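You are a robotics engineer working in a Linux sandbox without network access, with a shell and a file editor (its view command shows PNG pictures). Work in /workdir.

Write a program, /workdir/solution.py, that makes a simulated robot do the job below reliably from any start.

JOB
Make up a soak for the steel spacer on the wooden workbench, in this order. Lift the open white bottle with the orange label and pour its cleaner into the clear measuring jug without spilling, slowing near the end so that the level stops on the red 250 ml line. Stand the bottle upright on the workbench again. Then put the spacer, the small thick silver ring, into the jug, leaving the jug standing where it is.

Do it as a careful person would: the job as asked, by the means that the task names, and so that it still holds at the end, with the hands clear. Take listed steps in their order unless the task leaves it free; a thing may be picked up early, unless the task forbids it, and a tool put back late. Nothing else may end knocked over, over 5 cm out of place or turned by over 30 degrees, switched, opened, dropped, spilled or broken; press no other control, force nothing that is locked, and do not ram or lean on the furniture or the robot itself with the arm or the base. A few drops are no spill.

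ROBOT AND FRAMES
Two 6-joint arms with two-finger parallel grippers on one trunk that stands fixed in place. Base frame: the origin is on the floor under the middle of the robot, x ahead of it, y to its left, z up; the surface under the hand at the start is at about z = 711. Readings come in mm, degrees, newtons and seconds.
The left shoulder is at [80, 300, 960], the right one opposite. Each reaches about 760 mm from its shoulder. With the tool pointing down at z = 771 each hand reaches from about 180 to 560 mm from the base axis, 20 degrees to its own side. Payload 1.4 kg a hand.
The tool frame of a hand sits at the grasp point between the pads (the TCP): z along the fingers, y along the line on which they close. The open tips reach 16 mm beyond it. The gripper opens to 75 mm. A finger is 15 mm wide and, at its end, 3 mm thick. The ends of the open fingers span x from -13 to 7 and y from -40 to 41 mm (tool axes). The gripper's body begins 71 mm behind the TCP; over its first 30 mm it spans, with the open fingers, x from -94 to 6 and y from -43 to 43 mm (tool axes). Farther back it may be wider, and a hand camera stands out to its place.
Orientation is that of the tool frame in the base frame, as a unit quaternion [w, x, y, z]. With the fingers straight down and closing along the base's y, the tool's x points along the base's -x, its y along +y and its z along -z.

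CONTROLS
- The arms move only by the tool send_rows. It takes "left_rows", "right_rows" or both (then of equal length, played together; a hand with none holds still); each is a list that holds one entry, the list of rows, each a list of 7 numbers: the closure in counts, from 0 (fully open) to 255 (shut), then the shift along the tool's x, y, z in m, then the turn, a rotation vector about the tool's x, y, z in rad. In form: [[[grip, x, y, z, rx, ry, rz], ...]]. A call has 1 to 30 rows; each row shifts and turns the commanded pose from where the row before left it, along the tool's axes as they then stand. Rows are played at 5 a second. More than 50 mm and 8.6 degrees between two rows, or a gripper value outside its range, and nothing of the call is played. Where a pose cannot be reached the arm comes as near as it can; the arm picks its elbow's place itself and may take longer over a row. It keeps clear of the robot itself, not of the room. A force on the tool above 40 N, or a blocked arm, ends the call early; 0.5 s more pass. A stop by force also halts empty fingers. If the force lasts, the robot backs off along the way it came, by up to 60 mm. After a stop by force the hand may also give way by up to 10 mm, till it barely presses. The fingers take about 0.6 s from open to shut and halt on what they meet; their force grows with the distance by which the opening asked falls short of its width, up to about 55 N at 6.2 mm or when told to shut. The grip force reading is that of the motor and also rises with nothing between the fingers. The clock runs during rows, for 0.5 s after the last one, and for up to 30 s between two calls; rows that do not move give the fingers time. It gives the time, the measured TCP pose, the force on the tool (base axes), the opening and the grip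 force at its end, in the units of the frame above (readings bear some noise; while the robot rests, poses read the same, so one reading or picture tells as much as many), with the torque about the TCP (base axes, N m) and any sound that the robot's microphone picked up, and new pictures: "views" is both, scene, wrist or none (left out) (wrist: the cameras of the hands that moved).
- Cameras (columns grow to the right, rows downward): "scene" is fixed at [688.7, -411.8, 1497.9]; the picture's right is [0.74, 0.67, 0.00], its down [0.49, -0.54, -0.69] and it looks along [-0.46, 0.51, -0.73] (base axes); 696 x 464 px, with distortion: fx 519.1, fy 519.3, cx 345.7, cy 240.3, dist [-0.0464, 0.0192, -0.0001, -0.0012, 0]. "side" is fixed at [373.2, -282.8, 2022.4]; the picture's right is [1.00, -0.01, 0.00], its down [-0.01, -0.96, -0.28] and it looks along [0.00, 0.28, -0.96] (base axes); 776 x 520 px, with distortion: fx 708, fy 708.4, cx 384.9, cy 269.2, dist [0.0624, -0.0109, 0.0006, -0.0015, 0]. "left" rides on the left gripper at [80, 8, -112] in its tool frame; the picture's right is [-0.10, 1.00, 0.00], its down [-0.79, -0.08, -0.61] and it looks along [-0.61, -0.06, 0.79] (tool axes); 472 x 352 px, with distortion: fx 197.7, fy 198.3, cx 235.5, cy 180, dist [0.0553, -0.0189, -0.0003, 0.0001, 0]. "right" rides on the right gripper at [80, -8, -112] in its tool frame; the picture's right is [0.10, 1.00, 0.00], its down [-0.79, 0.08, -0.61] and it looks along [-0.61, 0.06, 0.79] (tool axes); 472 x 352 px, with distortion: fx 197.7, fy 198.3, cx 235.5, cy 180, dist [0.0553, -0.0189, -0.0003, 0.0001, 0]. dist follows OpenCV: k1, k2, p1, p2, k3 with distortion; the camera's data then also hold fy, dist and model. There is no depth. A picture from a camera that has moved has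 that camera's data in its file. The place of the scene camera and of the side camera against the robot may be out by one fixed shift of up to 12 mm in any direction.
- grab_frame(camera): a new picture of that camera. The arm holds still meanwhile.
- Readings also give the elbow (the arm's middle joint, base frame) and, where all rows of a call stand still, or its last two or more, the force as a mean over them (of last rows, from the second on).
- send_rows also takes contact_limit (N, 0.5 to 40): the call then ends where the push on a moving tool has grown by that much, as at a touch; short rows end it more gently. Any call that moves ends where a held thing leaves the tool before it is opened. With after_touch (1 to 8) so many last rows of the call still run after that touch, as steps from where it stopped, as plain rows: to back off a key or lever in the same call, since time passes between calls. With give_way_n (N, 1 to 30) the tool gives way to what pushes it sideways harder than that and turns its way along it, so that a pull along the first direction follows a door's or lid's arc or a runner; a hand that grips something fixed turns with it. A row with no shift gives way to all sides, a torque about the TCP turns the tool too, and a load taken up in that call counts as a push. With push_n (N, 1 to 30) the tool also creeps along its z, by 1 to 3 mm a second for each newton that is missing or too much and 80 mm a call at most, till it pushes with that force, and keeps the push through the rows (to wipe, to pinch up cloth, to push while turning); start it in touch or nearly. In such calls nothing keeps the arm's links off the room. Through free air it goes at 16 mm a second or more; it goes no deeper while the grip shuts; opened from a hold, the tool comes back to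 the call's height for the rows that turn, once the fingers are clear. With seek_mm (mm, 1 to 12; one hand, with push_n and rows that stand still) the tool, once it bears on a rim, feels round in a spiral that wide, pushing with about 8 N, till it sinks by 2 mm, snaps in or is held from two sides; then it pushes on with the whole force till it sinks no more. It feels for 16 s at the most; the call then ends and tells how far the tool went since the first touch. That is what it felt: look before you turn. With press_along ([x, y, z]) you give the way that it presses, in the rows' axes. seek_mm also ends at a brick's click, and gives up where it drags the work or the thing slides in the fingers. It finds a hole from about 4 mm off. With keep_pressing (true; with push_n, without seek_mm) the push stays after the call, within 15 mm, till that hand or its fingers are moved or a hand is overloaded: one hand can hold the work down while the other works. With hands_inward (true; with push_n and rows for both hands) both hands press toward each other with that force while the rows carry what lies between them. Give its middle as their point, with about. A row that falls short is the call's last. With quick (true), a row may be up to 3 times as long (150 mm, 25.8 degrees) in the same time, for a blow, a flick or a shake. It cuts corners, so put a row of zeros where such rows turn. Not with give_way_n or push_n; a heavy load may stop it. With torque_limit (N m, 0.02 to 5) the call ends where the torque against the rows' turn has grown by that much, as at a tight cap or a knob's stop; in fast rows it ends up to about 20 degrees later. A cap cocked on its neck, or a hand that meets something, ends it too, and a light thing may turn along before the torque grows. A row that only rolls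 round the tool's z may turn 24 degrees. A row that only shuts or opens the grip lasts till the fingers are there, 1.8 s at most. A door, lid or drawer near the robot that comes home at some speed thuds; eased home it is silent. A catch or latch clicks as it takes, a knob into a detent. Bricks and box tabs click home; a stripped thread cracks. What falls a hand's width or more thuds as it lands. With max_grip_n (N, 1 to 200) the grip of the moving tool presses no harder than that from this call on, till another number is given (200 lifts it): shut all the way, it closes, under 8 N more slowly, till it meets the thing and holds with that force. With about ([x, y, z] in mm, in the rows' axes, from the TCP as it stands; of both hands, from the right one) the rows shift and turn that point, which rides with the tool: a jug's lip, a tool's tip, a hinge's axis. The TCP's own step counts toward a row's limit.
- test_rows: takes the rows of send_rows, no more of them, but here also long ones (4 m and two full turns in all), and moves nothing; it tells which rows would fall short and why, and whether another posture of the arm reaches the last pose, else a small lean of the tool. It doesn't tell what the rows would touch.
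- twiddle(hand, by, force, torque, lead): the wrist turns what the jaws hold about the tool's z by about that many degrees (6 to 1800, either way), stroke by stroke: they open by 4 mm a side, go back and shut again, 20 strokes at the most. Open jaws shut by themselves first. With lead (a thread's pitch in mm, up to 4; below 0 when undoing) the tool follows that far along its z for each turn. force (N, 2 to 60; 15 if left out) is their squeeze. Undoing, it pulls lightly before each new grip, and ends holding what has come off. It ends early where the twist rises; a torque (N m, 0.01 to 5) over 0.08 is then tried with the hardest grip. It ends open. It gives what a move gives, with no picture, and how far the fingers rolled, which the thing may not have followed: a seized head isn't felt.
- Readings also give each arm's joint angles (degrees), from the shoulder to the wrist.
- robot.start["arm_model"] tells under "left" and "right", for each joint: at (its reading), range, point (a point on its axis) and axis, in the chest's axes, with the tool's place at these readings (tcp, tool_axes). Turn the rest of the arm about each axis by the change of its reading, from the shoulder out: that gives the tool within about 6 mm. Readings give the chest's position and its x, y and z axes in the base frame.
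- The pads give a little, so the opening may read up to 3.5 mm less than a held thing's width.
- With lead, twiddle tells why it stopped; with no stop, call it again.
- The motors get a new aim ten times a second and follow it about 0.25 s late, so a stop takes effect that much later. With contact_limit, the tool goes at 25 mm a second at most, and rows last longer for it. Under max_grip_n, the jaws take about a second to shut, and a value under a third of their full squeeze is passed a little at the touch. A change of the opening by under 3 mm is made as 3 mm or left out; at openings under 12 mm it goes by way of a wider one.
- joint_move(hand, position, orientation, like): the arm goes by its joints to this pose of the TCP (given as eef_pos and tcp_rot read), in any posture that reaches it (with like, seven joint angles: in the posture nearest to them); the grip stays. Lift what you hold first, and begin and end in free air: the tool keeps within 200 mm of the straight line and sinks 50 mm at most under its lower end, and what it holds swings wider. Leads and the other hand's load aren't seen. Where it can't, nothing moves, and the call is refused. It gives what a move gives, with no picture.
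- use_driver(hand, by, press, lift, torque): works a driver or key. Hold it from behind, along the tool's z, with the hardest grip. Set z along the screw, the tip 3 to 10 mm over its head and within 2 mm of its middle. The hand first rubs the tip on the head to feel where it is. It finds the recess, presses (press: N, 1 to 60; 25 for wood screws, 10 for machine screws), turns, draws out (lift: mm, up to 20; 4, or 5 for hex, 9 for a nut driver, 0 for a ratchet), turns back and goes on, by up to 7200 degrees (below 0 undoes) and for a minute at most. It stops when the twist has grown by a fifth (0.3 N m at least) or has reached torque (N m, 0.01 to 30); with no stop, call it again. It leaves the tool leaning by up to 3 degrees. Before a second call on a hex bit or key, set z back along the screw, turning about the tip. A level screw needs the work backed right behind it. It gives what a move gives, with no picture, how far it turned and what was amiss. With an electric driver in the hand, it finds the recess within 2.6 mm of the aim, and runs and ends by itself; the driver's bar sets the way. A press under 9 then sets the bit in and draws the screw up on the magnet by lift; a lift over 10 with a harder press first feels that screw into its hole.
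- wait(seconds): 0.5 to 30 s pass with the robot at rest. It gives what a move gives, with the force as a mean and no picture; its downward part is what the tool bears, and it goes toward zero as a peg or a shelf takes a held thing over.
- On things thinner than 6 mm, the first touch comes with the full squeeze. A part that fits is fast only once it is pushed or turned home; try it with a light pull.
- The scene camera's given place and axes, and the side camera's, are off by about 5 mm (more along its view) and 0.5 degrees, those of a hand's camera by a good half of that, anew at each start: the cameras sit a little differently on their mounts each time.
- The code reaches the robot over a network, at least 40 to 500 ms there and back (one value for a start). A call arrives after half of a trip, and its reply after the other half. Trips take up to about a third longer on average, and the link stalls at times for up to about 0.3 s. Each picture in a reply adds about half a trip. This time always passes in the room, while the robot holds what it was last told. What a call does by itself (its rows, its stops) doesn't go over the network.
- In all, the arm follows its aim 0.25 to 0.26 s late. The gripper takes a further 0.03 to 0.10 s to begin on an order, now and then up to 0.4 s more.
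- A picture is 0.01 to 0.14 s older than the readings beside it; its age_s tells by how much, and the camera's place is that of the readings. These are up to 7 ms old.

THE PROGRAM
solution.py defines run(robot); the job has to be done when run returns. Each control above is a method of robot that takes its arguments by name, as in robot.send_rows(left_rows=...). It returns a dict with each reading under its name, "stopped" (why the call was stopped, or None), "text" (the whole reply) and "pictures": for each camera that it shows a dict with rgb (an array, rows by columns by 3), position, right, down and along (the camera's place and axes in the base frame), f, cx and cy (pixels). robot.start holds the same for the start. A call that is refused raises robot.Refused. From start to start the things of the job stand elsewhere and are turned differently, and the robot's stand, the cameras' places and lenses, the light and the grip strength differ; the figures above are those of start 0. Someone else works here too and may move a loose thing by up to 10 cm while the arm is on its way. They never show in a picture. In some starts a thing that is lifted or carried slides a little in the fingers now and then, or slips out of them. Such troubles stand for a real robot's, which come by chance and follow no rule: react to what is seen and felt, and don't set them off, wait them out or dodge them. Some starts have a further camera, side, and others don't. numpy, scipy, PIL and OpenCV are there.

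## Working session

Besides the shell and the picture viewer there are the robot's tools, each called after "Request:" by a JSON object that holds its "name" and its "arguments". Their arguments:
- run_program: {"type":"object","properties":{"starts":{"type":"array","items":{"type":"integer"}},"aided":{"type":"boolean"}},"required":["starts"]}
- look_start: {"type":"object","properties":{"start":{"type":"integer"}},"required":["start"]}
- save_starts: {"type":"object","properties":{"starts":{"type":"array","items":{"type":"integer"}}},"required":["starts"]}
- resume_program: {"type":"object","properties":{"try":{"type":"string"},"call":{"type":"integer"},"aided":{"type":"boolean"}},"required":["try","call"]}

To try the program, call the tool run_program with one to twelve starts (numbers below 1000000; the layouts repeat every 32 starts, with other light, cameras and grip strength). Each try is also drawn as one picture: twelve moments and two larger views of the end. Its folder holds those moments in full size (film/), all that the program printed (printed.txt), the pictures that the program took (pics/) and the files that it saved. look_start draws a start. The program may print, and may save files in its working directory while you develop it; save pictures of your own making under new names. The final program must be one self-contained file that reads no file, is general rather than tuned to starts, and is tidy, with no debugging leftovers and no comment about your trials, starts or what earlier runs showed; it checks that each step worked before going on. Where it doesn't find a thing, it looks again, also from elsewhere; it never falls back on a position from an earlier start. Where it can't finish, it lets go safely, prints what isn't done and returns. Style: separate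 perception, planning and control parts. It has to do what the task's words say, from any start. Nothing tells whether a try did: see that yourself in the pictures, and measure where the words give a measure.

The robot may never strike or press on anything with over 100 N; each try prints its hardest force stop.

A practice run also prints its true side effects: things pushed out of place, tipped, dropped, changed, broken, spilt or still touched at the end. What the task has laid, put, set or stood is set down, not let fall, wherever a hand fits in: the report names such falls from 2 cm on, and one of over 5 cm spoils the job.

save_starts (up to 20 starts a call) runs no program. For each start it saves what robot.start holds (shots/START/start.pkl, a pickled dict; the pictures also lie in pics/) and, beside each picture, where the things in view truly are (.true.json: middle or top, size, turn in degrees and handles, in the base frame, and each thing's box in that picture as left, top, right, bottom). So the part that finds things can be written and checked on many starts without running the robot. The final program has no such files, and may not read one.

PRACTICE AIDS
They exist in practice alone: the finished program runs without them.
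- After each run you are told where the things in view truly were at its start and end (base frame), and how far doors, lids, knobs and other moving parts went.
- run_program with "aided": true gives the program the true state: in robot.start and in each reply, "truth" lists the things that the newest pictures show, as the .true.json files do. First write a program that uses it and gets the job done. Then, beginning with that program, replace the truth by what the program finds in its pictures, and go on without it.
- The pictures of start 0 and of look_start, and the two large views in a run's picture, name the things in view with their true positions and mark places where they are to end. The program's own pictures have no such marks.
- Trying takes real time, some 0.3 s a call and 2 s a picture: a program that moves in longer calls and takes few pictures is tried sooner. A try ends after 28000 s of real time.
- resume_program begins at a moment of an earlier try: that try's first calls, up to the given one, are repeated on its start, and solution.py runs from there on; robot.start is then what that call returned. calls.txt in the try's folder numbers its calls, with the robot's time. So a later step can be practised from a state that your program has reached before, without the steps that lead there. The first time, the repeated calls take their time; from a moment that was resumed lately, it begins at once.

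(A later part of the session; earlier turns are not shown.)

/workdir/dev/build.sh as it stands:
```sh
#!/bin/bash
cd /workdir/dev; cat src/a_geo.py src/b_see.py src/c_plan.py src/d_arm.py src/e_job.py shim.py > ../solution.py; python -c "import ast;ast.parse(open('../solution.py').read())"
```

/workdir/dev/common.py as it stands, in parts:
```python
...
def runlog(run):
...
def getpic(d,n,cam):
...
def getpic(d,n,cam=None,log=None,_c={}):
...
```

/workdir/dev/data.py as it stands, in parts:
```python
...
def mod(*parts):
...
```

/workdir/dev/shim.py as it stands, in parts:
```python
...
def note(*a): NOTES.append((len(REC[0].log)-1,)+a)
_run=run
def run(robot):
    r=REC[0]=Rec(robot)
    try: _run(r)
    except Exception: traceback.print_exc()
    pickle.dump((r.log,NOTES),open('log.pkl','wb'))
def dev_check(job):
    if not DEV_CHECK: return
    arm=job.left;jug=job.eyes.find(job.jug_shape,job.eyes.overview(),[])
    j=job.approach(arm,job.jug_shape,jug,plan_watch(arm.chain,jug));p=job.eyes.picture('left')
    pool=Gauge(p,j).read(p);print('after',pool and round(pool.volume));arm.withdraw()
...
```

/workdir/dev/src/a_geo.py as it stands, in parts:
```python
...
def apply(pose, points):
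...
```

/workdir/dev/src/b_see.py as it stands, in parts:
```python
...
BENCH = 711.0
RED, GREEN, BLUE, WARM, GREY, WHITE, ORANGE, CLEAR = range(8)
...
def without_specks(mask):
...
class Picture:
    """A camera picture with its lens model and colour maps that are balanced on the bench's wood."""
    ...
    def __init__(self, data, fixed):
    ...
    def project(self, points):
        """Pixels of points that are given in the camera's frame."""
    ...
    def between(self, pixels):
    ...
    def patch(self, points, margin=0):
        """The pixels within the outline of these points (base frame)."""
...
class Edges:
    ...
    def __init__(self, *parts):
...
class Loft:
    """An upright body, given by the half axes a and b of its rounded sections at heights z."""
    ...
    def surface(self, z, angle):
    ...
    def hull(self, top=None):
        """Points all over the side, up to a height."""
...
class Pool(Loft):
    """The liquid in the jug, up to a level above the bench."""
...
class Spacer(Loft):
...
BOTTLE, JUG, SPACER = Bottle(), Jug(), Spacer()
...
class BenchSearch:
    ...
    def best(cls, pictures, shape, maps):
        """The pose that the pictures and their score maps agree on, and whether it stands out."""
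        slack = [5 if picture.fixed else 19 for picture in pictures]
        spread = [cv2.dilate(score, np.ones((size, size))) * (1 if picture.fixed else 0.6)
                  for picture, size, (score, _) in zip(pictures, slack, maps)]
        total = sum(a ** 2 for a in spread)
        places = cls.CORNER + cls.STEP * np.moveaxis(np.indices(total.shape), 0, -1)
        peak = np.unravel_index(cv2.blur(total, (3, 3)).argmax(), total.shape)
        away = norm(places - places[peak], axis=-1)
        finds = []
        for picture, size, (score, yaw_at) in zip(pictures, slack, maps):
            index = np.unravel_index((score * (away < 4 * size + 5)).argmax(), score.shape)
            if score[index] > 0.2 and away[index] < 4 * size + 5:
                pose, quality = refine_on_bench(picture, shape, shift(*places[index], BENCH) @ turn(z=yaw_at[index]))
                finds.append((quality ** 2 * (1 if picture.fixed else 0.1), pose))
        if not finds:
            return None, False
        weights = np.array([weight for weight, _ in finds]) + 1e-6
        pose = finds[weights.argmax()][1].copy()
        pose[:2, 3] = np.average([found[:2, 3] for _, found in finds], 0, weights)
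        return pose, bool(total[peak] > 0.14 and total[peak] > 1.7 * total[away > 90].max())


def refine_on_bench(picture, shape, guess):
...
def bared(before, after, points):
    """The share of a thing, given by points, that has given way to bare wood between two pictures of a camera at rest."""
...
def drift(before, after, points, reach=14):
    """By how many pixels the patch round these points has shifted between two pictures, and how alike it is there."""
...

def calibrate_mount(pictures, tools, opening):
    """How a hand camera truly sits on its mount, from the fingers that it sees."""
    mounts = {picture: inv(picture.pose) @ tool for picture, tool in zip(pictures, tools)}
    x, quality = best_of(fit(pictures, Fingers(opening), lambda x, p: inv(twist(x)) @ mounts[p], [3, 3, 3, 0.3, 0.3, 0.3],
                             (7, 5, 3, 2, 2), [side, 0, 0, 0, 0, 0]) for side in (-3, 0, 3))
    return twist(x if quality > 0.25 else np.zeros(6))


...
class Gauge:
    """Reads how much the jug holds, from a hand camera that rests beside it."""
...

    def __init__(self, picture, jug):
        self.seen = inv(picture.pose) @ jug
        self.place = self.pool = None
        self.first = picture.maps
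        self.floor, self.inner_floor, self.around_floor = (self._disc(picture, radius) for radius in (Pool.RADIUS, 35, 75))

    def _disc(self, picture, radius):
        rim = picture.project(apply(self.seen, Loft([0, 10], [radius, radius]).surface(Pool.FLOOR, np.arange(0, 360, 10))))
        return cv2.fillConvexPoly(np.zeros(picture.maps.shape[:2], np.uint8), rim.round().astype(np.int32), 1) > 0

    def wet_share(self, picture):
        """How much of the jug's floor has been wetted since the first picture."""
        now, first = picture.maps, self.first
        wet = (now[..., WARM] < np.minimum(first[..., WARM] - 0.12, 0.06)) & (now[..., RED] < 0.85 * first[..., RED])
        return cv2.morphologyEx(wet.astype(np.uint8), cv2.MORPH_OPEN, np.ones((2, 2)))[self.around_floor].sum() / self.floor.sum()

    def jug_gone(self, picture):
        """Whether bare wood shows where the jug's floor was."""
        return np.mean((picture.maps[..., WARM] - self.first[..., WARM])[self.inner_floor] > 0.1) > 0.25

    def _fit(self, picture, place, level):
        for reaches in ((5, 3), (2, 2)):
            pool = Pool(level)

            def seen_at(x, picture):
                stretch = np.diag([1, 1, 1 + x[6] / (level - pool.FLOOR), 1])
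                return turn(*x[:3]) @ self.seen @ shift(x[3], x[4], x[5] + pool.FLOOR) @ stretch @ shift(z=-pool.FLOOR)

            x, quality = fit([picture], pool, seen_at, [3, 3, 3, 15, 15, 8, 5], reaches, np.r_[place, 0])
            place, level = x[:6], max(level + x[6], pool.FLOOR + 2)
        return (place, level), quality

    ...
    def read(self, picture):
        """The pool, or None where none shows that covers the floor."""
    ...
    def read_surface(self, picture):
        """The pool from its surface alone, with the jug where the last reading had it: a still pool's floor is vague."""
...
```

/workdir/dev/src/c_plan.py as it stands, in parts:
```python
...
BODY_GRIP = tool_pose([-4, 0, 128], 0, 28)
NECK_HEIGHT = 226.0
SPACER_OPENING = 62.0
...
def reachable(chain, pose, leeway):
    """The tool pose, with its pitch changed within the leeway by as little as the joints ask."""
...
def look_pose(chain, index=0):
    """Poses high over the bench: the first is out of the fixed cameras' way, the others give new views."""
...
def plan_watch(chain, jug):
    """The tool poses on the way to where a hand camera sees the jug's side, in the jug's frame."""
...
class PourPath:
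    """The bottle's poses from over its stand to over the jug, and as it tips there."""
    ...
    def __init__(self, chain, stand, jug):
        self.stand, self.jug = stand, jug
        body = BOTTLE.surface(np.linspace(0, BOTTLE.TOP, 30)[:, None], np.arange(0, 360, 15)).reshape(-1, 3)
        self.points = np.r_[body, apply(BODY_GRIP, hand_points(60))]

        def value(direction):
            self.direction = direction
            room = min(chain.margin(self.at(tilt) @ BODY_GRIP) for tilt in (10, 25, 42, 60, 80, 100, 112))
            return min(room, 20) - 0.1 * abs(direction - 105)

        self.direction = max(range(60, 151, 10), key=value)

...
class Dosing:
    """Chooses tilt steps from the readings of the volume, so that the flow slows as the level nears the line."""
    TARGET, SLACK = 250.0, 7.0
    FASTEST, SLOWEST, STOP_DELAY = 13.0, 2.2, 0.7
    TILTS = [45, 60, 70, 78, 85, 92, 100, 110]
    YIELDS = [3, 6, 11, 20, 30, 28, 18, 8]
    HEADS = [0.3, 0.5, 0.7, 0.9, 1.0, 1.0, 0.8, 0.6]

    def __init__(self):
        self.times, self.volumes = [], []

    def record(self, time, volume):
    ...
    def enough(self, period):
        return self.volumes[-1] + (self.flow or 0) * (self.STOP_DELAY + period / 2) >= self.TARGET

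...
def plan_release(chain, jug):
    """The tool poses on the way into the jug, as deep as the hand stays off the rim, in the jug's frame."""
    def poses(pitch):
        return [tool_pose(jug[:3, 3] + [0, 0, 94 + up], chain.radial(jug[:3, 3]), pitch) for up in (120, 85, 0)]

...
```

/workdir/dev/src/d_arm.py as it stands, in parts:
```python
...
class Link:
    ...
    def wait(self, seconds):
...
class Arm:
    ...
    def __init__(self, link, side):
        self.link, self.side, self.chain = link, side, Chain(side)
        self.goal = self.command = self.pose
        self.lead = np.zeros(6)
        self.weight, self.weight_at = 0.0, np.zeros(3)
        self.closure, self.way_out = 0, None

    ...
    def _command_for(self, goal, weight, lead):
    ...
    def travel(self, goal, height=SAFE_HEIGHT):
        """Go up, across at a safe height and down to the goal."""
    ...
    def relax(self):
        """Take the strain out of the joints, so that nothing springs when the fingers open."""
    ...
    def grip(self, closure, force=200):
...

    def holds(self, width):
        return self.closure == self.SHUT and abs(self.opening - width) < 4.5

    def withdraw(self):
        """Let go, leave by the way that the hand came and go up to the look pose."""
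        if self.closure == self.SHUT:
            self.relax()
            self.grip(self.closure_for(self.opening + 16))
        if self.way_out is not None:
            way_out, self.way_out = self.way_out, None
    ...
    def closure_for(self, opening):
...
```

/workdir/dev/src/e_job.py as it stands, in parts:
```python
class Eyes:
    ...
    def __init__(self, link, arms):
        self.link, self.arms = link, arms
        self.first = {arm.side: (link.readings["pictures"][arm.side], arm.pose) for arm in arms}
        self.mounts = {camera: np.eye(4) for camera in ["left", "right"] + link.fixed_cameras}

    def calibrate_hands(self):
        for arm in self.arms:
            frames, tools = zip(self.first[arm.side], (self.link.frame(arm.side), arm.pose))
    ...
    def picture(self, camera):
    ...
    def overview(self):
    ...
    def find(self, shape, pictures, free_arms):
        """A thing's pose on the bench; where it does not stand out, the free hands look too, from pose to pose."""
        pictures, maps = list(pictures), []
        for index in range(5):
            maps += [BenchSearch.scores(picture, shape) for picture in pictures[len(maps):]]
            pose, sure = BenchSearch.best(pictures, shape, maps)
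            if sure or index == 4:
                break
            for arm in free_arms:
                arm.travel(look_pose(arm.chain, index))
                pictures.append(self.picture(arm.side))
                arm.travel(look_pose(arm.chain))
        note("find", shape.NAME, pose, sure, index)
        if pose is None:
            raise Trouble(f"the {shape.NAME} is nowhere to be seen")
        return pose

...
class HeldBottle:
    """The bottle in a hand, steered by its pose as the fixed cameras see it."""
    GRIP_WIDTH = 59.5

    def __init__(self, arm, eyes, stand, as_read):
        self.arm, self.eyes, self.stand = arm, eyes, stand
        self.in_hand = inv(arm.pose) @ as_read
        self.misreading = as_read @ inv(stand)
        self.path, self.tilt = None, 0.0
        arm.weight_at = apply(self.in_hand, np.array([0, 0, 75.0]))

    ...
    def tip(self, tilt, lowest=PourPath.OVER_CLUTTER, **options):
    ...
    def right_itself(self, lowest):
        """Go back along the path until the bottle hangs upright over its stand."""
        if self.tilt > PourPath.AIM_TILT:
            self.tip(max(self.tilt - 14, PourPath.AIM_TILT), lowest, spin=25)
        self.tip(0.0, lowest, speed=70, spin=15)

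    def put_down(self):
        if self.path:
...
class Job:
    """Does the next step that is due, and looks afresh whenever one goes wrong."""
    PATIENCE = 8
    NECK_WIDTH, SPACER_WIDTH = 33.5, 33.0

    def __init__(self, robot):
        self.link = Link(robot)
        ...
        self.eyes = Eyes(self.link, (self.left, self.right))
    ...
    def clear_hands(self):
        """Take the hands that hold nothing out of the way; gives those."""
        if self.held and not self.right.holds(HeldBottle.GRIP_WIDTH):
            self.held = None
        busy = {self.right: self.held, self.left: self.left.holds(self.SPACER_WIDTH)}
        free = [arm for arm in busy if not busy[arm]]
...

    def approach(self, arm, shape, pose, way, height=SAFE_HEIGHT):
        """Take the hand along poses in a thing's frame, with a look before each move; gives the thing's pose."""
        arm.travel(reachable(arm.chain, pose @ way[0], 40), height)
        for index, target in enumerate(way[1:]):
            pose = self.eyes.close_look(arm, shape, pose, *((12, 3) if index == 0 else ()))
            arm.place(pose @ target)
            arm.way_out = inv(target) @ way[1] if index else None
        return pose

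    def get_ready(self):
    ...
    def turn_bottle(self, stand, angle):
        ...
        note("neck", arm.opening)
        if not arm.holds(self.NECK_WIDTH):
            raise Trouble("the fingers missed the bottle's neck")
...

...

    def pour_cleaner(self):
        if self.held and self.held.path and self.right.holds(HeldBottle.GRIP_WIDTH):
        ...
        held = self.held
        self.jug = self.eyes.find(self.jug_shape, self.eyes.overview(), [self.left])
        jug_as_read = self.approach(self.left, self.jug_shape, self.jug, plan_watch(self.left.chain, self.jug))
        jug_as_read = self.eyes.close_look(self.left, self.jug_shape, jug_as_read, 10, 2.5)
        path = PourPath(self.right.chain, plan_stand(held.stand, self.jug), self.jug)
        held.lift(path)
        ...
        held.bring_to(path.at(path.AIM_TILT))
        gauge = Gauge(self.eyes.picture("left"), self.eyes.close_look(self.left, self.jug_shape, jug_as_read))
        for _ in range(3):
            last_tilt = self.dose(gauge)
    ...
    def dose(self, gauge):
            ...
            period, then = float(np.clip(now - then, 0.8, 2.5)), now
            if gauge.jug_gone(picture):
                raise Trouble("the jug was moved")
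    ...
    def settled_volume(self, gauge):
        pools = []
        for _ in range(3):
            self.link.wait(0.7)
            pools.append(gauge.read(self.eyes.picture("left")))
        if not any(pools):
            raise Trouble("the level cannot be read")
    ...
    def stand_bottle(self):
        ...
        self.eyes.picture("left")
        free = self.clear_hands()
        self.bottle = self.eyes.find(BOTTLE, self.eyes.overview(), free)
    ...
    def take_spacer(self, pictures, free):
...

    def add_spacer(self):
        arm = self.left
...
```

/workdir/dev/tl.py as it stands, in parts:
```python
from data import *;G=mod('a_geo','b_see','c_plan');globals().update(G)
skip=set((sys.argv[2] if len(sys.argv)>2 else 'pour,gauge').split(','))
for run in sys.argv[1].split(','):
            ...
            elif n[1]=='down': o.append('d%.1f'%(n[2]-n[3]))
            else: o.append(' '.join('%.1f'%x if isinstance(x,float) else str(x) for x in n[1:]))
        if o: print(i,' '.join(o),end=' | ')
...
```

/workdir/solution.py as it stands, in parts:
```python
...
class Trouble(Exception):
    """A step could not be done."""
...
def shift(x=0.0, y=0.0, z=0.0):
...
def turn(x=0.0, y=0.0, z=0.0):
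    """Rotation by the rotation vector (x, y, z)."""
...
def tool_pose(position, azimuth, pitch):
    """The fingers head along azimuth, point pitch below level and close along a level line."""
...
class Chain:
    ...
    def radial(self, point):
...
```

View /workdir/v/a.png

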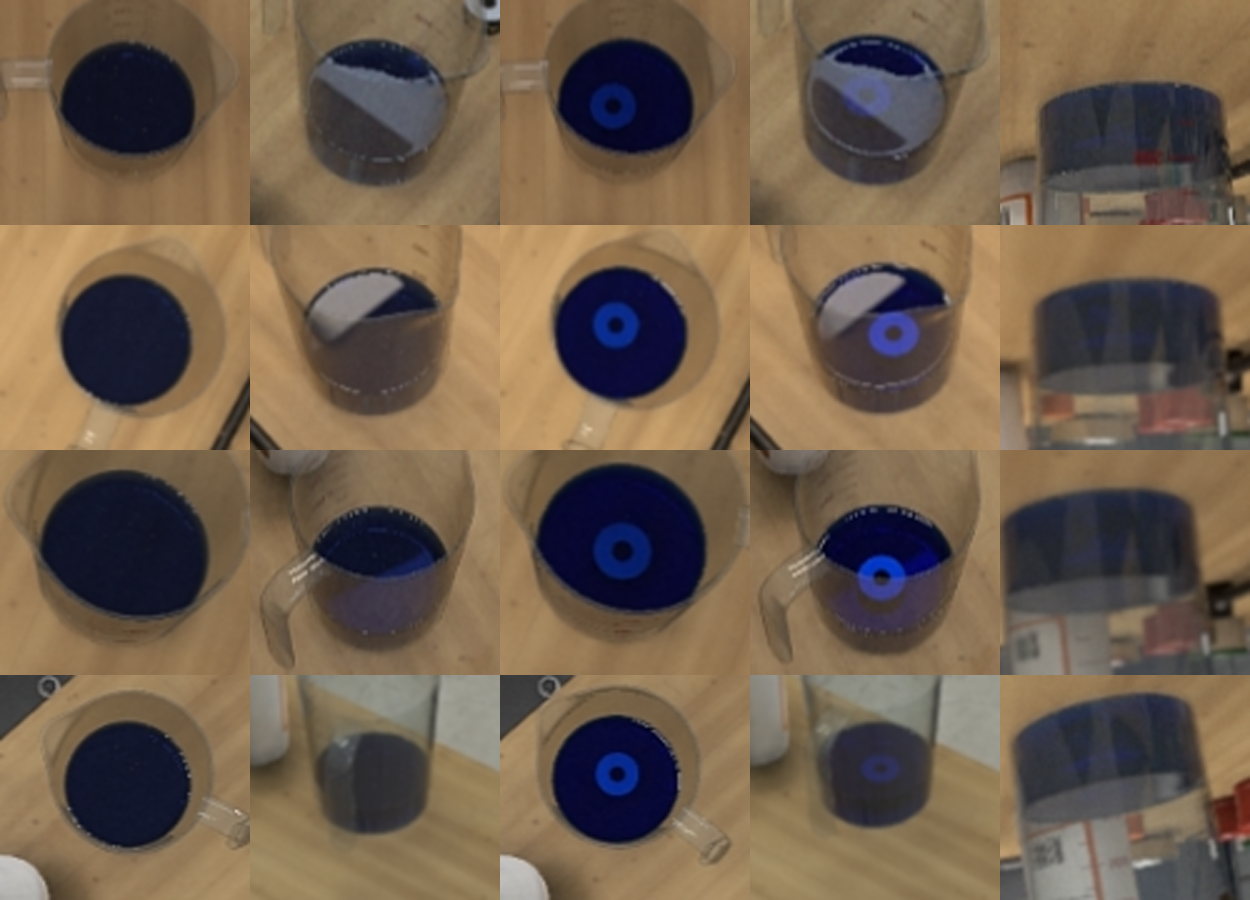

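```bash
cd /workdir/dev; python - <<'E'
s=open('src/b_see.py').read()
s=s.replace('''def calibrate_mount(''','''def sunk_ring(picture, jug):
    """How clearly a ring of the spacer's size shines through the liquid in the jug."""
    offsets = 2.0 * (np.indices((41, 41)).reshape(2, -1).T - 20)
    centres = np.pad(offsets[norm(offsets, axis=1) < 41], ((0, 0), (0, 1)))[:, None] + [0, 0, Pool.FLOOR + Spacer.TOP]
    circle = Loft([0, 1], [1, 1]).surface(0, np.arange(0, 360, 20))
    ring, around = (picture.between(picture.project(apply(inv(picture.pose) @ jug, centres + radius * circle)))
                    for radius in (12, 23))
    step = (ring[..., BLUE] - ring[..., RED]) - (around[..., BLUE] - around[..., RED])
    return float(np.percentile(step, 25, axis=1).max())


def calibrate_mount(''')
open('src/b_see.py','w').write(s)
E
cat > t22.py <<'E'
from data import *;G=mod('a_geo','b_see','c_plan');globals().update(G)
for run in sys.argv[1].split(','):
    d,log,notes=runlog(run);F=[n for n in notes if n[1]=='find' and n[2]=='jug'][-1]
    fx=[i for i,l in enumerate(log) if l[0]=='grab_frame' and l[1]['camera'] in('side','scene')]
    print(run,*['%s %.3f'%(log[k][1]['camera'],sunk_ring(Picture(getpic(d,k),True),F[3])) for k in fx[-6:]])
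E
python t22.py 011_start0,011_start3,011_start10,011_start25
```

```text
011_start0 side 0.018 scene 0.048 side 0.019 scene 0.054 side 0.410 scene 0.249
011_start3 side 0.009 scene 0.149 side 0.009 scene 0.145 side 0.515 scene 0.620
011_start10 side 0.014 scene 0.094 side 0.015 scene 0.093 side 0.435 scene 0.696
011_start25 side 0.011 scene 0.019 side 0.011 scene 0.022 side 0.631 scene 0.211
```

```bash
cd /workdir/dev; python - <<'E'
s=open('src/b_see.py').read()
a=s.index('    ring, around = (picture.between');b=s.index('def calibrate_mount(')
s=s[:a]+'''    colours = [picture.between(picture.project(apply(inv(picture.pose) @ jug, centres + radius * circle)))
               for radius in (2, 12, 23)]
    bore, ring, around = (c[..., BLUE] - c[..., RED] for c in colours)
    return float(np.minimum(np.percentile(ring - around, 25, axis=1), 2 * (ring - bore).mean(1)).max())


'''+s[b:]
open('src/b_see.py','w').write(s)
E
python t22.py 011_start0,011_start3,011_start10,011_start25
```

```text
011_start0 side 0.008 scene 0.041 side 0.009 scene 0.032 side 0.410 scene 0.249
011_start3 side 0.006 scene 0.032 side 0.004 scene 0.027 side 0.515 scene 0.620
011_start10 side 0.005 scene 0.042 side 0.004 scene 0.047 side 0.435 scene 0.696
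011_start25 side 0.010 scene 0.013 side 0.004 scene 0.011 side 0.631 scene 0.211
```

```bash
cd /workdir/dev; python - <<'E'
def sub(s,a,b,n=1):
    assert s.count(a)>=1,a
    return s.replace(a,b) if n==0 else s.replace(a,b,n)
s=open('src/b_see.py').read()
a=s.index('    def __init__(self, picture, jug):');b=s.index('    def _fit(self, picture, place, level):')
s=s[:a]+'''    def __init__(self, picture, jug):
        self.first, self.jug, self.seen = picture, jug, inv(picture.pose) @ jug
        self.place = self.pool = None

    def _disc(self, radius):
        return apply(self.jug, Loft([0, 10], [radius, radius]).surface(Pool.FLOOR, np.arange(0, 360, 10)))

    def wet_share(self, picture):
        """How much of the jug's floor has been wetted since the first picture."""
        now, first = picture.maps, self.first.maps
        wet = (now[..., WARM] < np.minimum(first[..., WARM] - 0.12, 0.06)) & (now[..., RED] < 0.85 * first[..., RED])
        return without_specks(wet)[self.first.patch(self._disc(75))].sum() / self.first.patch(self._disc(Pool.RADIUS)).sum()

    def jug_moved(self, picture):
        if self.pool or self.wet_share(picture) > 0.02:
            return bared(self.first, picture, self._disc(35)) > 0.25
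        pixels, likeness = drift(self.first, picture, apply(self.jug, JUG.hull(10)))
        note("drift", pixels, likeness)
        return pixels > 9 or likeness < 0.6

'''+s[b:]
open('src/b_see.py','w').write(s)

s=open('src/c_plan.py').read()
s=sub(s,'NECK_HEIGHT = 226.0','NECK_HEIGHT = 228.0')
s=sub(s,'''        body = BOTTLE.surface(np.linspace(0, BOTTLE.TOP, 30)[:, None], np.arange(0, 360, 15)).reshape(-1, 3)
        self.points = np.r_[body, apply''','''        self.points = np.r_[BOTTLE.hull(), apply''')
s=sub(s,'FASTEST, SLOWEST, STOP_DELAY = 13.0, 2.2, 0.7','FASTEST, SLOWEST = 13.0, 2.2')
s=sub(s,'(self.flow or 0) * (self.STOP_DELAY + period / 2)','(self.flow or 0) * period / 2')
s=sub(s,'''        return [tool_pose(jug[:3, 3] + [0, 0, 94 + up], chain.radial(jug[:3, 3]), pitch) for up in (120, 85, 0)]''',
'''        facing = shift(*jug[:3, 3]) @ turn(z=chain.radial(jug[:3, 3]))
        return [facing @ tool_pose([4, 0, height], 0, pitch) for height in (214, 180, 115)]''')
open('src/c_plan.py','w').write(s)

s=open('src/d_arm.py').read()
s=sub(s,'''                self.goal = self.command = self.pose
                self.lead = np.zeros(6)
                raise Trouble(f"a move ended early ({stopped})")
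''','''                self._start_afresh()
                raise Trouble(f"a move ended early ({stopped})")

    def _start_afresh(self):
        """After a stop, the command lies where it holds the arm as it now stands."""
        self.goal, self.lead = self.pose, np.zeros(6)
        self.weight = self.weight if self.opening > 10 else 0.0
        self.command = self._command_for(self.goal, self.weight, self.lead)
''')
s=sub(s,'''    def holds(self, width):
        return self.closure == self.SHUT and abs(self.opening - width) < 4.5

    def withdraw(self):
        """Let go, leave by the way that the hand came and go up to the look pose."""
        if self.closure == self.SHUT:
            self.relax()
            self.grip(self.closure_for(self.opening + 16))
''','''    def holds(self, widths):
        return self.closure == self.SHUT and widths[0] < self.opening < widths[1]

    def withdraw(self, play=16):
        """Open by so many mm, leave by the way that the hand came and go up to the look pose."""
        if self.closure == self.SHUT:
            self.relax()
            self.grip(self.closure_for(self.opening + play))
''')
open('src/d_arm.py','w').write(s)

s=open('src/e_job.py').read()
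s=sub(s,'''link.fixed_cameras}

''','''link.fixed_cameras}
        self.last_seen = {}

''')
s=sub(s,'''        pictures, maps = list(pictures), []
''','''        overview, pictures, maps = pictures, list(pictures), []
''')
s=sub(s,'''        return pose

    def close_look(''','''        self.last_seen[shape.NAME] = overview, apply(pose, shape.hull(30 if shape.NAME == JUG.NAME else None))
        return pose

    def confirm(self, shape):
        """See that a thing still stands where it was last found; gives the new pictures."""
        earlier, points = self.last_seen[shape.NAME]
        pictures = self.overview()
        shares = [bared(before, after, points) for before, after in zip(earlier, pictures)]
        note("bared", shape.NAME, *shares)
        if max(shares) > 0.07:
            raise Trouble(f"the {shape.NAME} was moved")
        return pictures

    def close_look(''')
s=sub(s,'GRIP_WIDTH = 59.5','WIDTHS = 54.0, 66.0')
s=sub(s,'HeldBottle.GRIP_WIDTH','HeldBottle.WIDTHS',0)
s=sub(s,'NECK_WIDTH, SPACER_WIDTH = 33.5, 33.0','NECK_WIDTHS, SPACER_WIDTHS = (29.0, 44.0), (26.0, 39.0)')
s=sub(s,'self.NECK_WIDTH)','self.NECK_WIDTHS)',0);s=sub(s,'self.SPACER_WIDTH)','self.SPACER_WIDTHS)',0)
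s=sub(s,'self.misreading = as_read @ inv(stand)','self.misreading = self.upright_misreading = as_read @ inv(stand)')
s=sub(s,'''        self.tip(0.0, lowest, speed=70, spin=15)
''','''        self.tip(0.0, lowest, speed=70, spin=15)
        self.misreading = self.upright_misreading
''')
s=sub(s,'''        for index, target in enumerate(way[1:]):
            pose =''','''        for index, target in enumerate(way[1:]):
            self.eyes.confirm(shape)
            pose =''')
s=sub(s,'''if index else None
        return pose''','''if index else None
        self.eyes.confirm(shape)
        return pose''')
a=s.index('        self.jug = self.eyes.find(self.jug_shape, self.eyes.overview(), [self.left])');b=s.index('        path = PourPath(')
s=s[:a]+'        gauge = self.watch_jug()\n'+s[b:]
s=sub(s,'''        gauge = Gauge(self.eyes.picture("left"), self.eyes.close_look(self.left, self.jug_shape, jug_as_read))
''','')
s=sub(s,'''    def pour_cleaner(self):''','''    def watch_jug(self):
        """Rest the left hand where its camera sees the jug's side; gives a gauge for that view."""
        arm, shape = self.left, self.jug_shape
        self.jug = self.eyes.find(shape, self.eyes.overview(), [arm])
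        over, beside = plan_watch(arm.chain, self.jug)
        arm.travel(reachable(arm.chain, self.jug @ over, 40))
        self.eyes.confirm(shape)
        as_read = self.approach(arm, shape, self.jug, [beside, beside], height=BENCH)
        return Gauge(self.eyes.picture(arm.side), self.eyes.close_look(arm, shape, as_read))

    def pour_cleaner(self):''')
s=sub(s,'gauge.jug_gone(picture)','gauge.jug_moved(picture)')
a=s.index('        pools = []\n');b=s.index('        if not any(pools)')
s=s[:a]+'''        self.link.wait(2.0)
        pools = [gauge.read_surface(self.eyes.picture("left")) for _ in range(3)]
'''+s[b:]
s=sub(s,'''        self.eyes.picture("left")
        free = self.clear_hands()''','''        free = self.clear_hands()''')
a=s.index('    def add_spacer(self):');b=s.index('def run(robot)')
s=s[:a]+'''    def spacer_is_in(self, pictures):
        note("ring", *[sunk_ring(picture, self.jug) for picture in pictures])
        return max(sunk_ring(picture, self.jug) for picture in pictures) > 0.1

    def add_spacer(self):
        arm = self.left
        free = self.clear_hands()
        arm.travel(look_pose(arm.chain))
        pictures = self.eyes.overview()
        self.jug = self.eyes.find(self.jug_shape, pictures, free)
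        if arm in free:
            if self.spacer_is_in(pictures):
                return
            self.take_spacer(pictures, free)
        self.approach(arm, self.jug_shape, self.jug, plan_release(arm.chain, self.jug), BENCH + 215)
        if not arm.holds(self.SPACER_WIDTHS):
            raise Trouble("the spacer left the fingers")
        arm.withdraw(play=7)
        if not self.spacer_is_in(self.eyes.confirm(self.jug_shape)):
            raise Trouble("the spacer does not show in the jug")


'''+s[b:]
open('src/e_job.py','w').write(s)
s=open('shim.py').read();s=s[:s.index('def dev_check')];open('shim.py','w').write(s)
s=open('tl.py').read()
s=sub(s,"'pour,gauge'","'pour,gauge,drift,bared'")
s=sub(s,"'%.1f'%x if isinstance(x,float)","('%.2f' if abs(x)<1 else '%.1f')%x if isinstance(x,float)")
open('tl.py','w').write(s)
E
./build.sh; python -m pyflakes ../solution.py 2>/dev/null | head
```

```text
(no output)
```

Request:
{"name": "run_program", "arguments": {"starts": [1,2,4,5,6,7], "aided": true}}

```text
start 1: the program ran to its end; ended at 355 s after 332 calls; force stops 0; side effects: none; picture: runs/012_start1/film.png
truly, at the start (base frame, mm): bath cleaner bottle middle [345.0, -172.0, 835.0], turned 132.0 degrees; measuring jug middle [429.0, 64.0, 783.0], turned -72.0 degrees; wooden workbench top [660.0, -87.0, 711.0], turned -90.0 degrees; thick steel spacer middle [548.0, 218.0, 720.0], turned -32.0 degrees; lid middle [500.0, -380.0, 723.0], turned -90.0 degrees; red bar bush middle [610.0, -260.0, 733.0], turned -90.0 degrees; red bar bush middle [620.0, -350.0, 733.0], turned -90.0 degrees; two-core probe lead middle [668.0, 343.0, 714.0]; red test probe middle [600.0, 503.0, 722.0], turned 90.0 degrees; long end link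 nut middle [600.0, 45.0, 759.0], turned -90.0 degrees; short end link nut middle [665.0, -110.0, 759.0], turned 90.0 degrees; long end link middle [600.0, -56.0, 742.0], turned -90.0 degrees; grease tub lid middle [730.0, -430.0, 760.0], turned -90.0 degrees; grease tub middle [730.0, -430.0, 736.0], turned -90.0 degrees; vice jaw middle [310.0, -670.0, 781.0], slid to 0.0 (shut 0.0, open 80.0); short end link middle [665.0, -34.0, 742.0], turned 90.0 degrees
truly, at the end (base frame, mm): bath cleaner bottle middle [349.0, -169.0, 835.0], turned 68.0 degrees; measuring jug middle [429.0, 64.0, 783.0], turned -72.0 degrees; wooden workbench top [660.0, -87.0, 711.0], turned -90.0 degrees; thick steel spacer middle [411.0, 83.0, 724.0], turned 26.0 degrees; vice jaw middle [310.0, -670.0, 781.0], slid to 0.0 (shut 0.0, open 80.0); lid middle [500.0, -380.0, 723.0], turned -90.0 degrees; vice screw bar middle [235.0, -670.0, 757.0], turned to 0.0 degrees (shut 0.0, open 200.0); red test probe middle [600.0, 503.0, 722.0], turned 90.0 degrees; red bar bush middle [620.0, -350.0, 733.0], turned -90.0 degrees; red bar bush middle [610.0, -260.0, 733.0], turned -90.0 degrees
truly, parts that move: vice jaw slides from 0 (shut) to 80 (open) mm: 0 at the start, 0 to 0 on the way, 0 at the end; vice screw bar turns from 0 (shut) to 200 (open) degrees: 0 at the start, 0 to 0 on the way, 0 at the end; test supply power key slides from 0 (shut) to 2 (open) mm: -0 at the start, -0 to -0 on the way, -0 at the end; parts scale tare button slides from 0 (shut) to 2 (open) mm: -0 at the start, -0 to -0 on the way, -0 at the end; parts bath run key slides from 0 (shut) to 2 (open) mm: -0 at the start, -0 to -0 on the way, -0 at the end
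The jug holds 254 ml.
Starting the step again: a move ended early (stopped in row 1 (left hand): the held thing left the tool; the commanded pose is now the measured one).
Starting the step again: a move ended early (stopped in row 11 (left hand): the held thing left the tool; the commanded pose is now the measured one).

start 2: the program ran to its end; ended at 261 s after 252 calls; force stops 0; side effects: none; picture: runs/012_start2/film.png
truly, at the start (base frame, mm): bath cleaner bottle middle [434.0, -171.0, 835.0], turned -30.0 degrees; measuring jug middle [500.0, 44.0, 783.0], turned 96.0 degrees; wooden workbench top [660.0, -87.0, 711.0], turned -90.0 degrees; thick steel spacer middle [368.0, 201.0, 720.0], turned -40.0 degrees; lid middle [500.0, -380.0, 723.0], turned -90.0 degrees; red bar bush middle [610.0, -260.0, 733.0], turned -90.0 degrees; red bar bush middle [620.0, -350.0, 733.0], turned -90.0 degrees; two-core probe lead middle [668.0, 343.0, 714.0]; red test probe middle [600.0, 503.0, 722.0], turned 90.0 degrees; long end link nut middle [600.0, 45.0, 759.0], turned -90.0 degrees; short end link nut middle [665.0, -110.0, 759.0], turned 90.0 degrees; long end link middle [600.0, -56.0, 742.0], turned -90.0 degrees; grease tub lid middle [730.0, -430.0, 760.0], turned -90.0 degrees; grease tub middle [730.0, -430.0, 736.0], turned -90.0 degrees; vice jaw middle [310.0, -670.0, 781.0], slid to 0.0 (shut 0.0, open 80.0); short end link middle [665.0, -34.0, 742.0], turned 90.0 degrees
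truly, at the end (base frame, mm): bath cleaner bottle middle [440.0, -168.0, 835.0], turned 61.0 degrees; measuring jug middle [500.0, 44.0, 783.0], turned 96.0 degrees; wooden workbench top [660.0, -87.0, 711.0], turned -90.0 degrees; thick steel spacer middle [497.0, 34.0, 724.0], turned -26.0 degrees; vice jaw middle [310.0, -670.0, 781.0], slid to 0.0 (shut 0.0, open 80.0); lid middle [500.0, -380.0, 723.0], turned -90.0 degrees; vice screw bar middle [235.0, -670.0, 757.0], turned to 0.0 degrees (shut 0.0, open 200.0); red test probe middle [600.0, 503.0, 722.0], turned 90.0 degrees; red bar bush middle [620.0, -350.0, 733.0], turned -90.0 degrees; red bar bush middle [610.0, -260.0, 733.0], turned -90.0 degrees
truly, parts that move: vice jaw slides from 0 (shut) to 80 (open) mm: 0 at the start, 0 to 0 on the way, 0 at the end; vice screw bar turns from 0 (shut) to 200 (open) degrees: 0 at the start, 0 to 0 on the way, 0 at the end; test supply power key slides from 0 (shut) to 2 (open) mm: -0 at the start, -0 to -0 on the way, -0 at the end; parts scale tare button slides from 0 (shut) to 2 (open) mm: -0 at the start, -0 to -0 on the way, -0 at the end; parts bath run key slides from 0 (shut) to 2 (open) mm: -0 at the start, -0 to -0 on the way, -0 at the end
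The jug holds 246 ml.

start 4: the program ran to its end; ended at 185 s after 220 calls; force stops 0; side effects: none; picture: runs/012_start4/film.png
truly, at the start (base frame, mm): bath cleaner bottle middle [407.0, -195.0, 835.0], turned -136.0 degrees; measuring jug middle [462.0, 96.0, 783.0], turned -68.0 degrees; wooden workbench top [660.0, -87.0, 711.0], turned -90.0 degrees; thick steel spacer middle [481.0, 318.0, 720.0], turned -97.0 degrees; lid middle [500.0, -380.0, 723.0], turned -90.0 degrees; red bar bush middle [610.0, -260.0, 733.0], turned -90.0 degrees; red bar bush middle [620.0, -350.0, 733.0], turned -90.0 degrees; two-core probe lead middle [668.0, 343.0, 714.0]; red test probe middle [600.0, 503.0, 722.0], turned 90.0 degrees; long end link nut middle [600.0, 45.0, 759.0], turned -90.0 degrees; short end link nut middle [665.0, -110.0, 759.0], turned 90.0 degrees; long end link middle [600.0, -56.0, 742.0], turned -90.0 degrees; grease tub lid middle [730.0, -430.0, 760.0], turned -90.0 degrees; grease tub middle [730.0, -430.0, 736.0], turned -90.0 degrees; vice jaw middle [310.0, -670.0, 781.0], slid to 0.0 (shut 0.0, open 80.0); short end link middle [665.0, -34.0, 742.0], turned 90.0 degrees
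truly, at the end (base frame, mm): bath cleaner bottle middle [417.0, -194.0, 835.0], turned -135.0 degrees; measuring jug middle [462.0, 96.0, 783.0], turned -68.0 degrees; wooden workbench top [660.0, -87.0, 711.0], turned -90.0 degrees; thick steel spacer middle [463.0, 111.0, 724.0], turned -125.0 degrees; vice jaw middle [310.0, -670.0, 781.0], slid to 0.0 (shut 0.0, open 80.0); lid middle [500.0, -380.0, 723.0], turned -90.0 degrees; vice screw bar middle [235.0, -670.0, 757.0], turned to 0.0 degrees (shut 0.0, open 200.0); red test probe middle [600.0, 503.0, 722.0], turned 90.0 degrees; red bar bush middle [620.0, -350.0, 733.0], turned -90.0 degrees; red bar bush middle [610.0, -260.0, 733.0], turned -90.0 degrees
truly, parts that move: vice jaw slides from 0 (shut) to 80 (open) mm: 0 at the start, 0 to 0 on the way, 0 at the end; vice screw bar turns from 0 (shut) to 200 (open) degrees: 0 at the start, 0 to 0 on the way, 0 at the end; test supply power key slides from 0 (shut) to 2 (open) mm: -0 at the start, -0 to -0 on the way, -0 at the end; parts scale tare button slides from 0 (shut) to 2 (open) mm: -0 at the start, -0 to -0 on the way, -0 at the end; parts bath run key slides from 0 (shut) to 2 (open) mm: -0 at the start, -0 to -0 on the way, -0 at the end
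The jug holds 363 ml.

start 5: the program ran to its end; ended at 240 s after 264 calls; force stops 0; side effects: none; picture: runs/012_start5/film.png
truly, at the start (base frame, mm): bath cleaner bottle middle [471.0, -285.0, 835.0], turned 173.0 degrees; measuring jug middle [505.0, 28.0, 783.0], turned 148.0 degrees; wooden workbench top [710.0, -87.0, 711.0], turned -90.0 degrees; thick steel spacer middle [466.0, 252.0, 720.0], turned -171.0 degrees; lid middle [550.0, -380.0, 723.0], turned -90.0 degrees; red test probe middle [650.0, 503.0, 722.0], turned 90.0 degrees; two-core probe lead middle [718.0, 343.0, 714.0]; long end link nut middle [650.0, 45.0, 759.0], turned -90.0 degrees; red bar bush middle [660.0, -260.0, 733.0], turned -90.0 degrees; red bar bush middle [670.0, -350.0, 733.0], turned -90.0 degrees; test supply power key middle [805.0, 424.0, 738.0], slid to -0.0 (shut 0.0, open 2.0)
truly, at the end (base frame, mm): bath cleaner bottle middle [483.0, -298.0, 835.0], turned -158.0 degrees; measuring jug middle [505.0, 28.0, 783.0], turned 148.0 degrees; wooden workbench top [710.0, -87.0, 711.0], turned -90.0 degrees; thick steel spacer middle [525.0, 14.0, 724.0], turned 162.0 degrees; lid middle [550.0, -380.0, 723.0], turned -90.0 degrees
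truly, parts that move: test supply power key slides from 0 (shut) to 2 (open) mm: -0 at the start, -0 to -0 on the way, -0 at the end; vice jaw slides from 0 (shut) to 80 (open) mm: 0 at the start, 0 to 0 on the way, 0 at the end; parts bath run key slides from 0 (shut) to 2 (open) mm: -0 at the start, -0 to -0 on the way, -0 at the end; parts scale tare button slides from 0 (shut) to 2 (open) mm: -0 at the start, -0 to -0 on the way, -0 at the end; vice screw bar turns from 0 (shut) to 200 (open) degrees: 0 at the start, 0 to 0 on the way, 0 at the end
The jug holds 261 ml.

start 6: the program ran to its end; ended at 237 s after 225 calls; force stops 0; side effects: none; picture: runs/012_start6/film.png
truly, at the start (base frame, mm): bath cleaner bottle middle [456.0, -252.0, 835.0], turned -130.0 degrees; measuring jug middle [520.0, 43.0, 783.0], turned 70.0 degrees; wooden workbench top [710.0, -37.0, 711.0], turned -90.0 degrees; thick steel spacer middle [573.0, 332.0, 720.0], turned 80.0 degrees; lid middle [550.0, -330.0, 723.0], turned -90.0 degrees; vice jaw middle [360.0, -620.0, 781.0], slid to 0.0 (shut 0.0, open 80.0); vice screw bar middle [285.0, -620.0, 757.0], turned to 0.0 degrees (shut 0.0, open 200.0); long end link nut middle [650.0, 95.0, 759.0], turned -90.0 degrees; two-core probe lead middle [718.0, 393.0, 714.0]; red test probe middle [650.0, 553.0, 722.0], turned 90.0 degrees; red bar bush middle [670.0, -300.0, 733.0], turned -90.0 degrees; red bar bush middle [660.0, -210.0, 733.0], turned -90.0 degrees; long end link middle [650.0, -6.0, 742.0], turned -90.0 degrees
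truly, at the end (base frame, mm): bath cleaner bottle middle [465.0, -252.0, 835.0], turned -128.0 degrees; measuring jug middle [520.0, 43.0, 783.0], turned 70.0 degrees; wooden workbench top [710.0, -37.0, 711.0], turned -90.0 degrees; thick steel spacer middle [520.0, 25.0, 724.0], turned 46.0 degrees; vice jaw middle [360.0, -620.0, 781.0], slid to 0.0 (shut 0.0, open 80.0); vice screw bar middle [285.0, -620.0, 757.0], turned to 0.0 degrees (shut 0.0, open 200.0); lid middle [550.0, -330.0, 723.0], turned -90.0 degrees
truly, parts that move: vice jaw slides from 0 (shut) to 80 (open) mm: 0 at the start, 0 to 0 on the way, 0 at the end; vice screw bar turns from 0 (shut) to 200 (open) degrees: 0 at the start, 0 to 0 on the way, 0 at the end; parts bath run key slides from 0 (shut) to 2 (open) mm: -0 at the start, -0 to -0 on the way, -0 at the end; parts scale tare button slides from 0 (shut) to 2 (open) mm: -0 at the start, -0 to -0 on the way, -0 at the end; test supply power key slides from 0 (shut) to 2 (open) mm: -0 at the start, -0 to -0 on the way, -0 at the end
The jug holds 258 ml.

start 7: the program ran to its end; ended at 232 s after 265 calls; force stops 0; side effects: none; picture: runs/012_start7/film.png
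truly, at the start (base frame, mm): bath cleaner bottle middle [414.0, -273.0, 835.0], turned 147.0 degrees; measuring jug middle [435.0, 44.0, 783.0], turned -105.0 degrees; wooden workbench top [660.0, -87.0, 711.0], turned -90.0 degrees; thick steel spacer middle [393.0, 198.0, 720.0], turned -124.0 degrees; lid middle [500.0, -380.0, 723.0], turned -90.0 degrees; red bar bush middle [610.0, -260.0, 733.0], turned -90.0 degrees; red bar bush middle [620.0, -350.0, 733.0], turned -90.0 degrees; short end link nut middle [665.0, -110.0, 759.0], turned 90.0 degrees; grease tub lid middle [730.0, -430.0, 760.0], turned -90.0 degrees; grease tub middle [730.0, -430.0, 736.0], turned -90.0 degrees; long end link middle [600.0, -56.0, 742.0], turned -90.0 degrees; two-core probe lead middle [668.0, 343.0, 714.0]; red test probe middle [600.0, 503.0, 722.0], turned 90.0 degrees; short end link middle [665.0, -34.0, 742.0], turned 90.0 degrees; parts bath run key middle [789.0, -178.0, 741.0], slid to -0.0 (shut 0.0, open 2.0); long end link nut middle [600.0, 45.0, 759.0], turned -90.0 degrees
truly, at the end (base frame, mm): bath cleaner bottle middle [413.0, -272.0, 835.0], turned -131.0 degrees; measuring jug middle [435.0, 44.0, 783.0], turned -105.0 degrees; wooden workbench top [660.0, -87.0, 711.0], turned -90.0 degrees; thick steel spacer middle [430.0, 65.0, 724.0], turned -100.0 degrees; vice jaw middle [310.0, -670.0, 781.0], slid to 0.0 (shut 0.0, open 80.0); lid middle [500.0, -380.0, 723.0], turned -90.0 degrees; vice screw bar middle [235.0, -670.0, 757.0], turned to 0.0 degrees (shut 0.0, open 200.0); red test probe middle [600.0, 503.0, 722.0], turned 90.0 degrees; red bar bush middle [620.0, -350.0, 733.0], turned -90.0 degrees; red bar bush middle [610.0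, -260.0, 733.0], turned -90.0 degrees
truly, parts that move: parts bath run key slides from 0 (shut) to 2 (open) mm: -0 at the start, -0 to -0 on the way, -0 at the end; vice jaw slides from 0 (shut) to 80 (open) mm: 0 at the start, 0 to 0 on the way, 0 at the end; test supply power key slides from 0 (shut) to 2 (open) mm: -0 at the start, -0 to -0 on the way, -0 at the end; parts scale tare button slides from 0 (shut) to 2 (open) mm: -0 at the start, -0 to -0 on the way, -0 at the end; vice screw bar turns from 0 (shut) to 200 (open) degrees: 0 at the start, 0 to 0 on the way, 0 at the end
The jug holds 256 ml.
```

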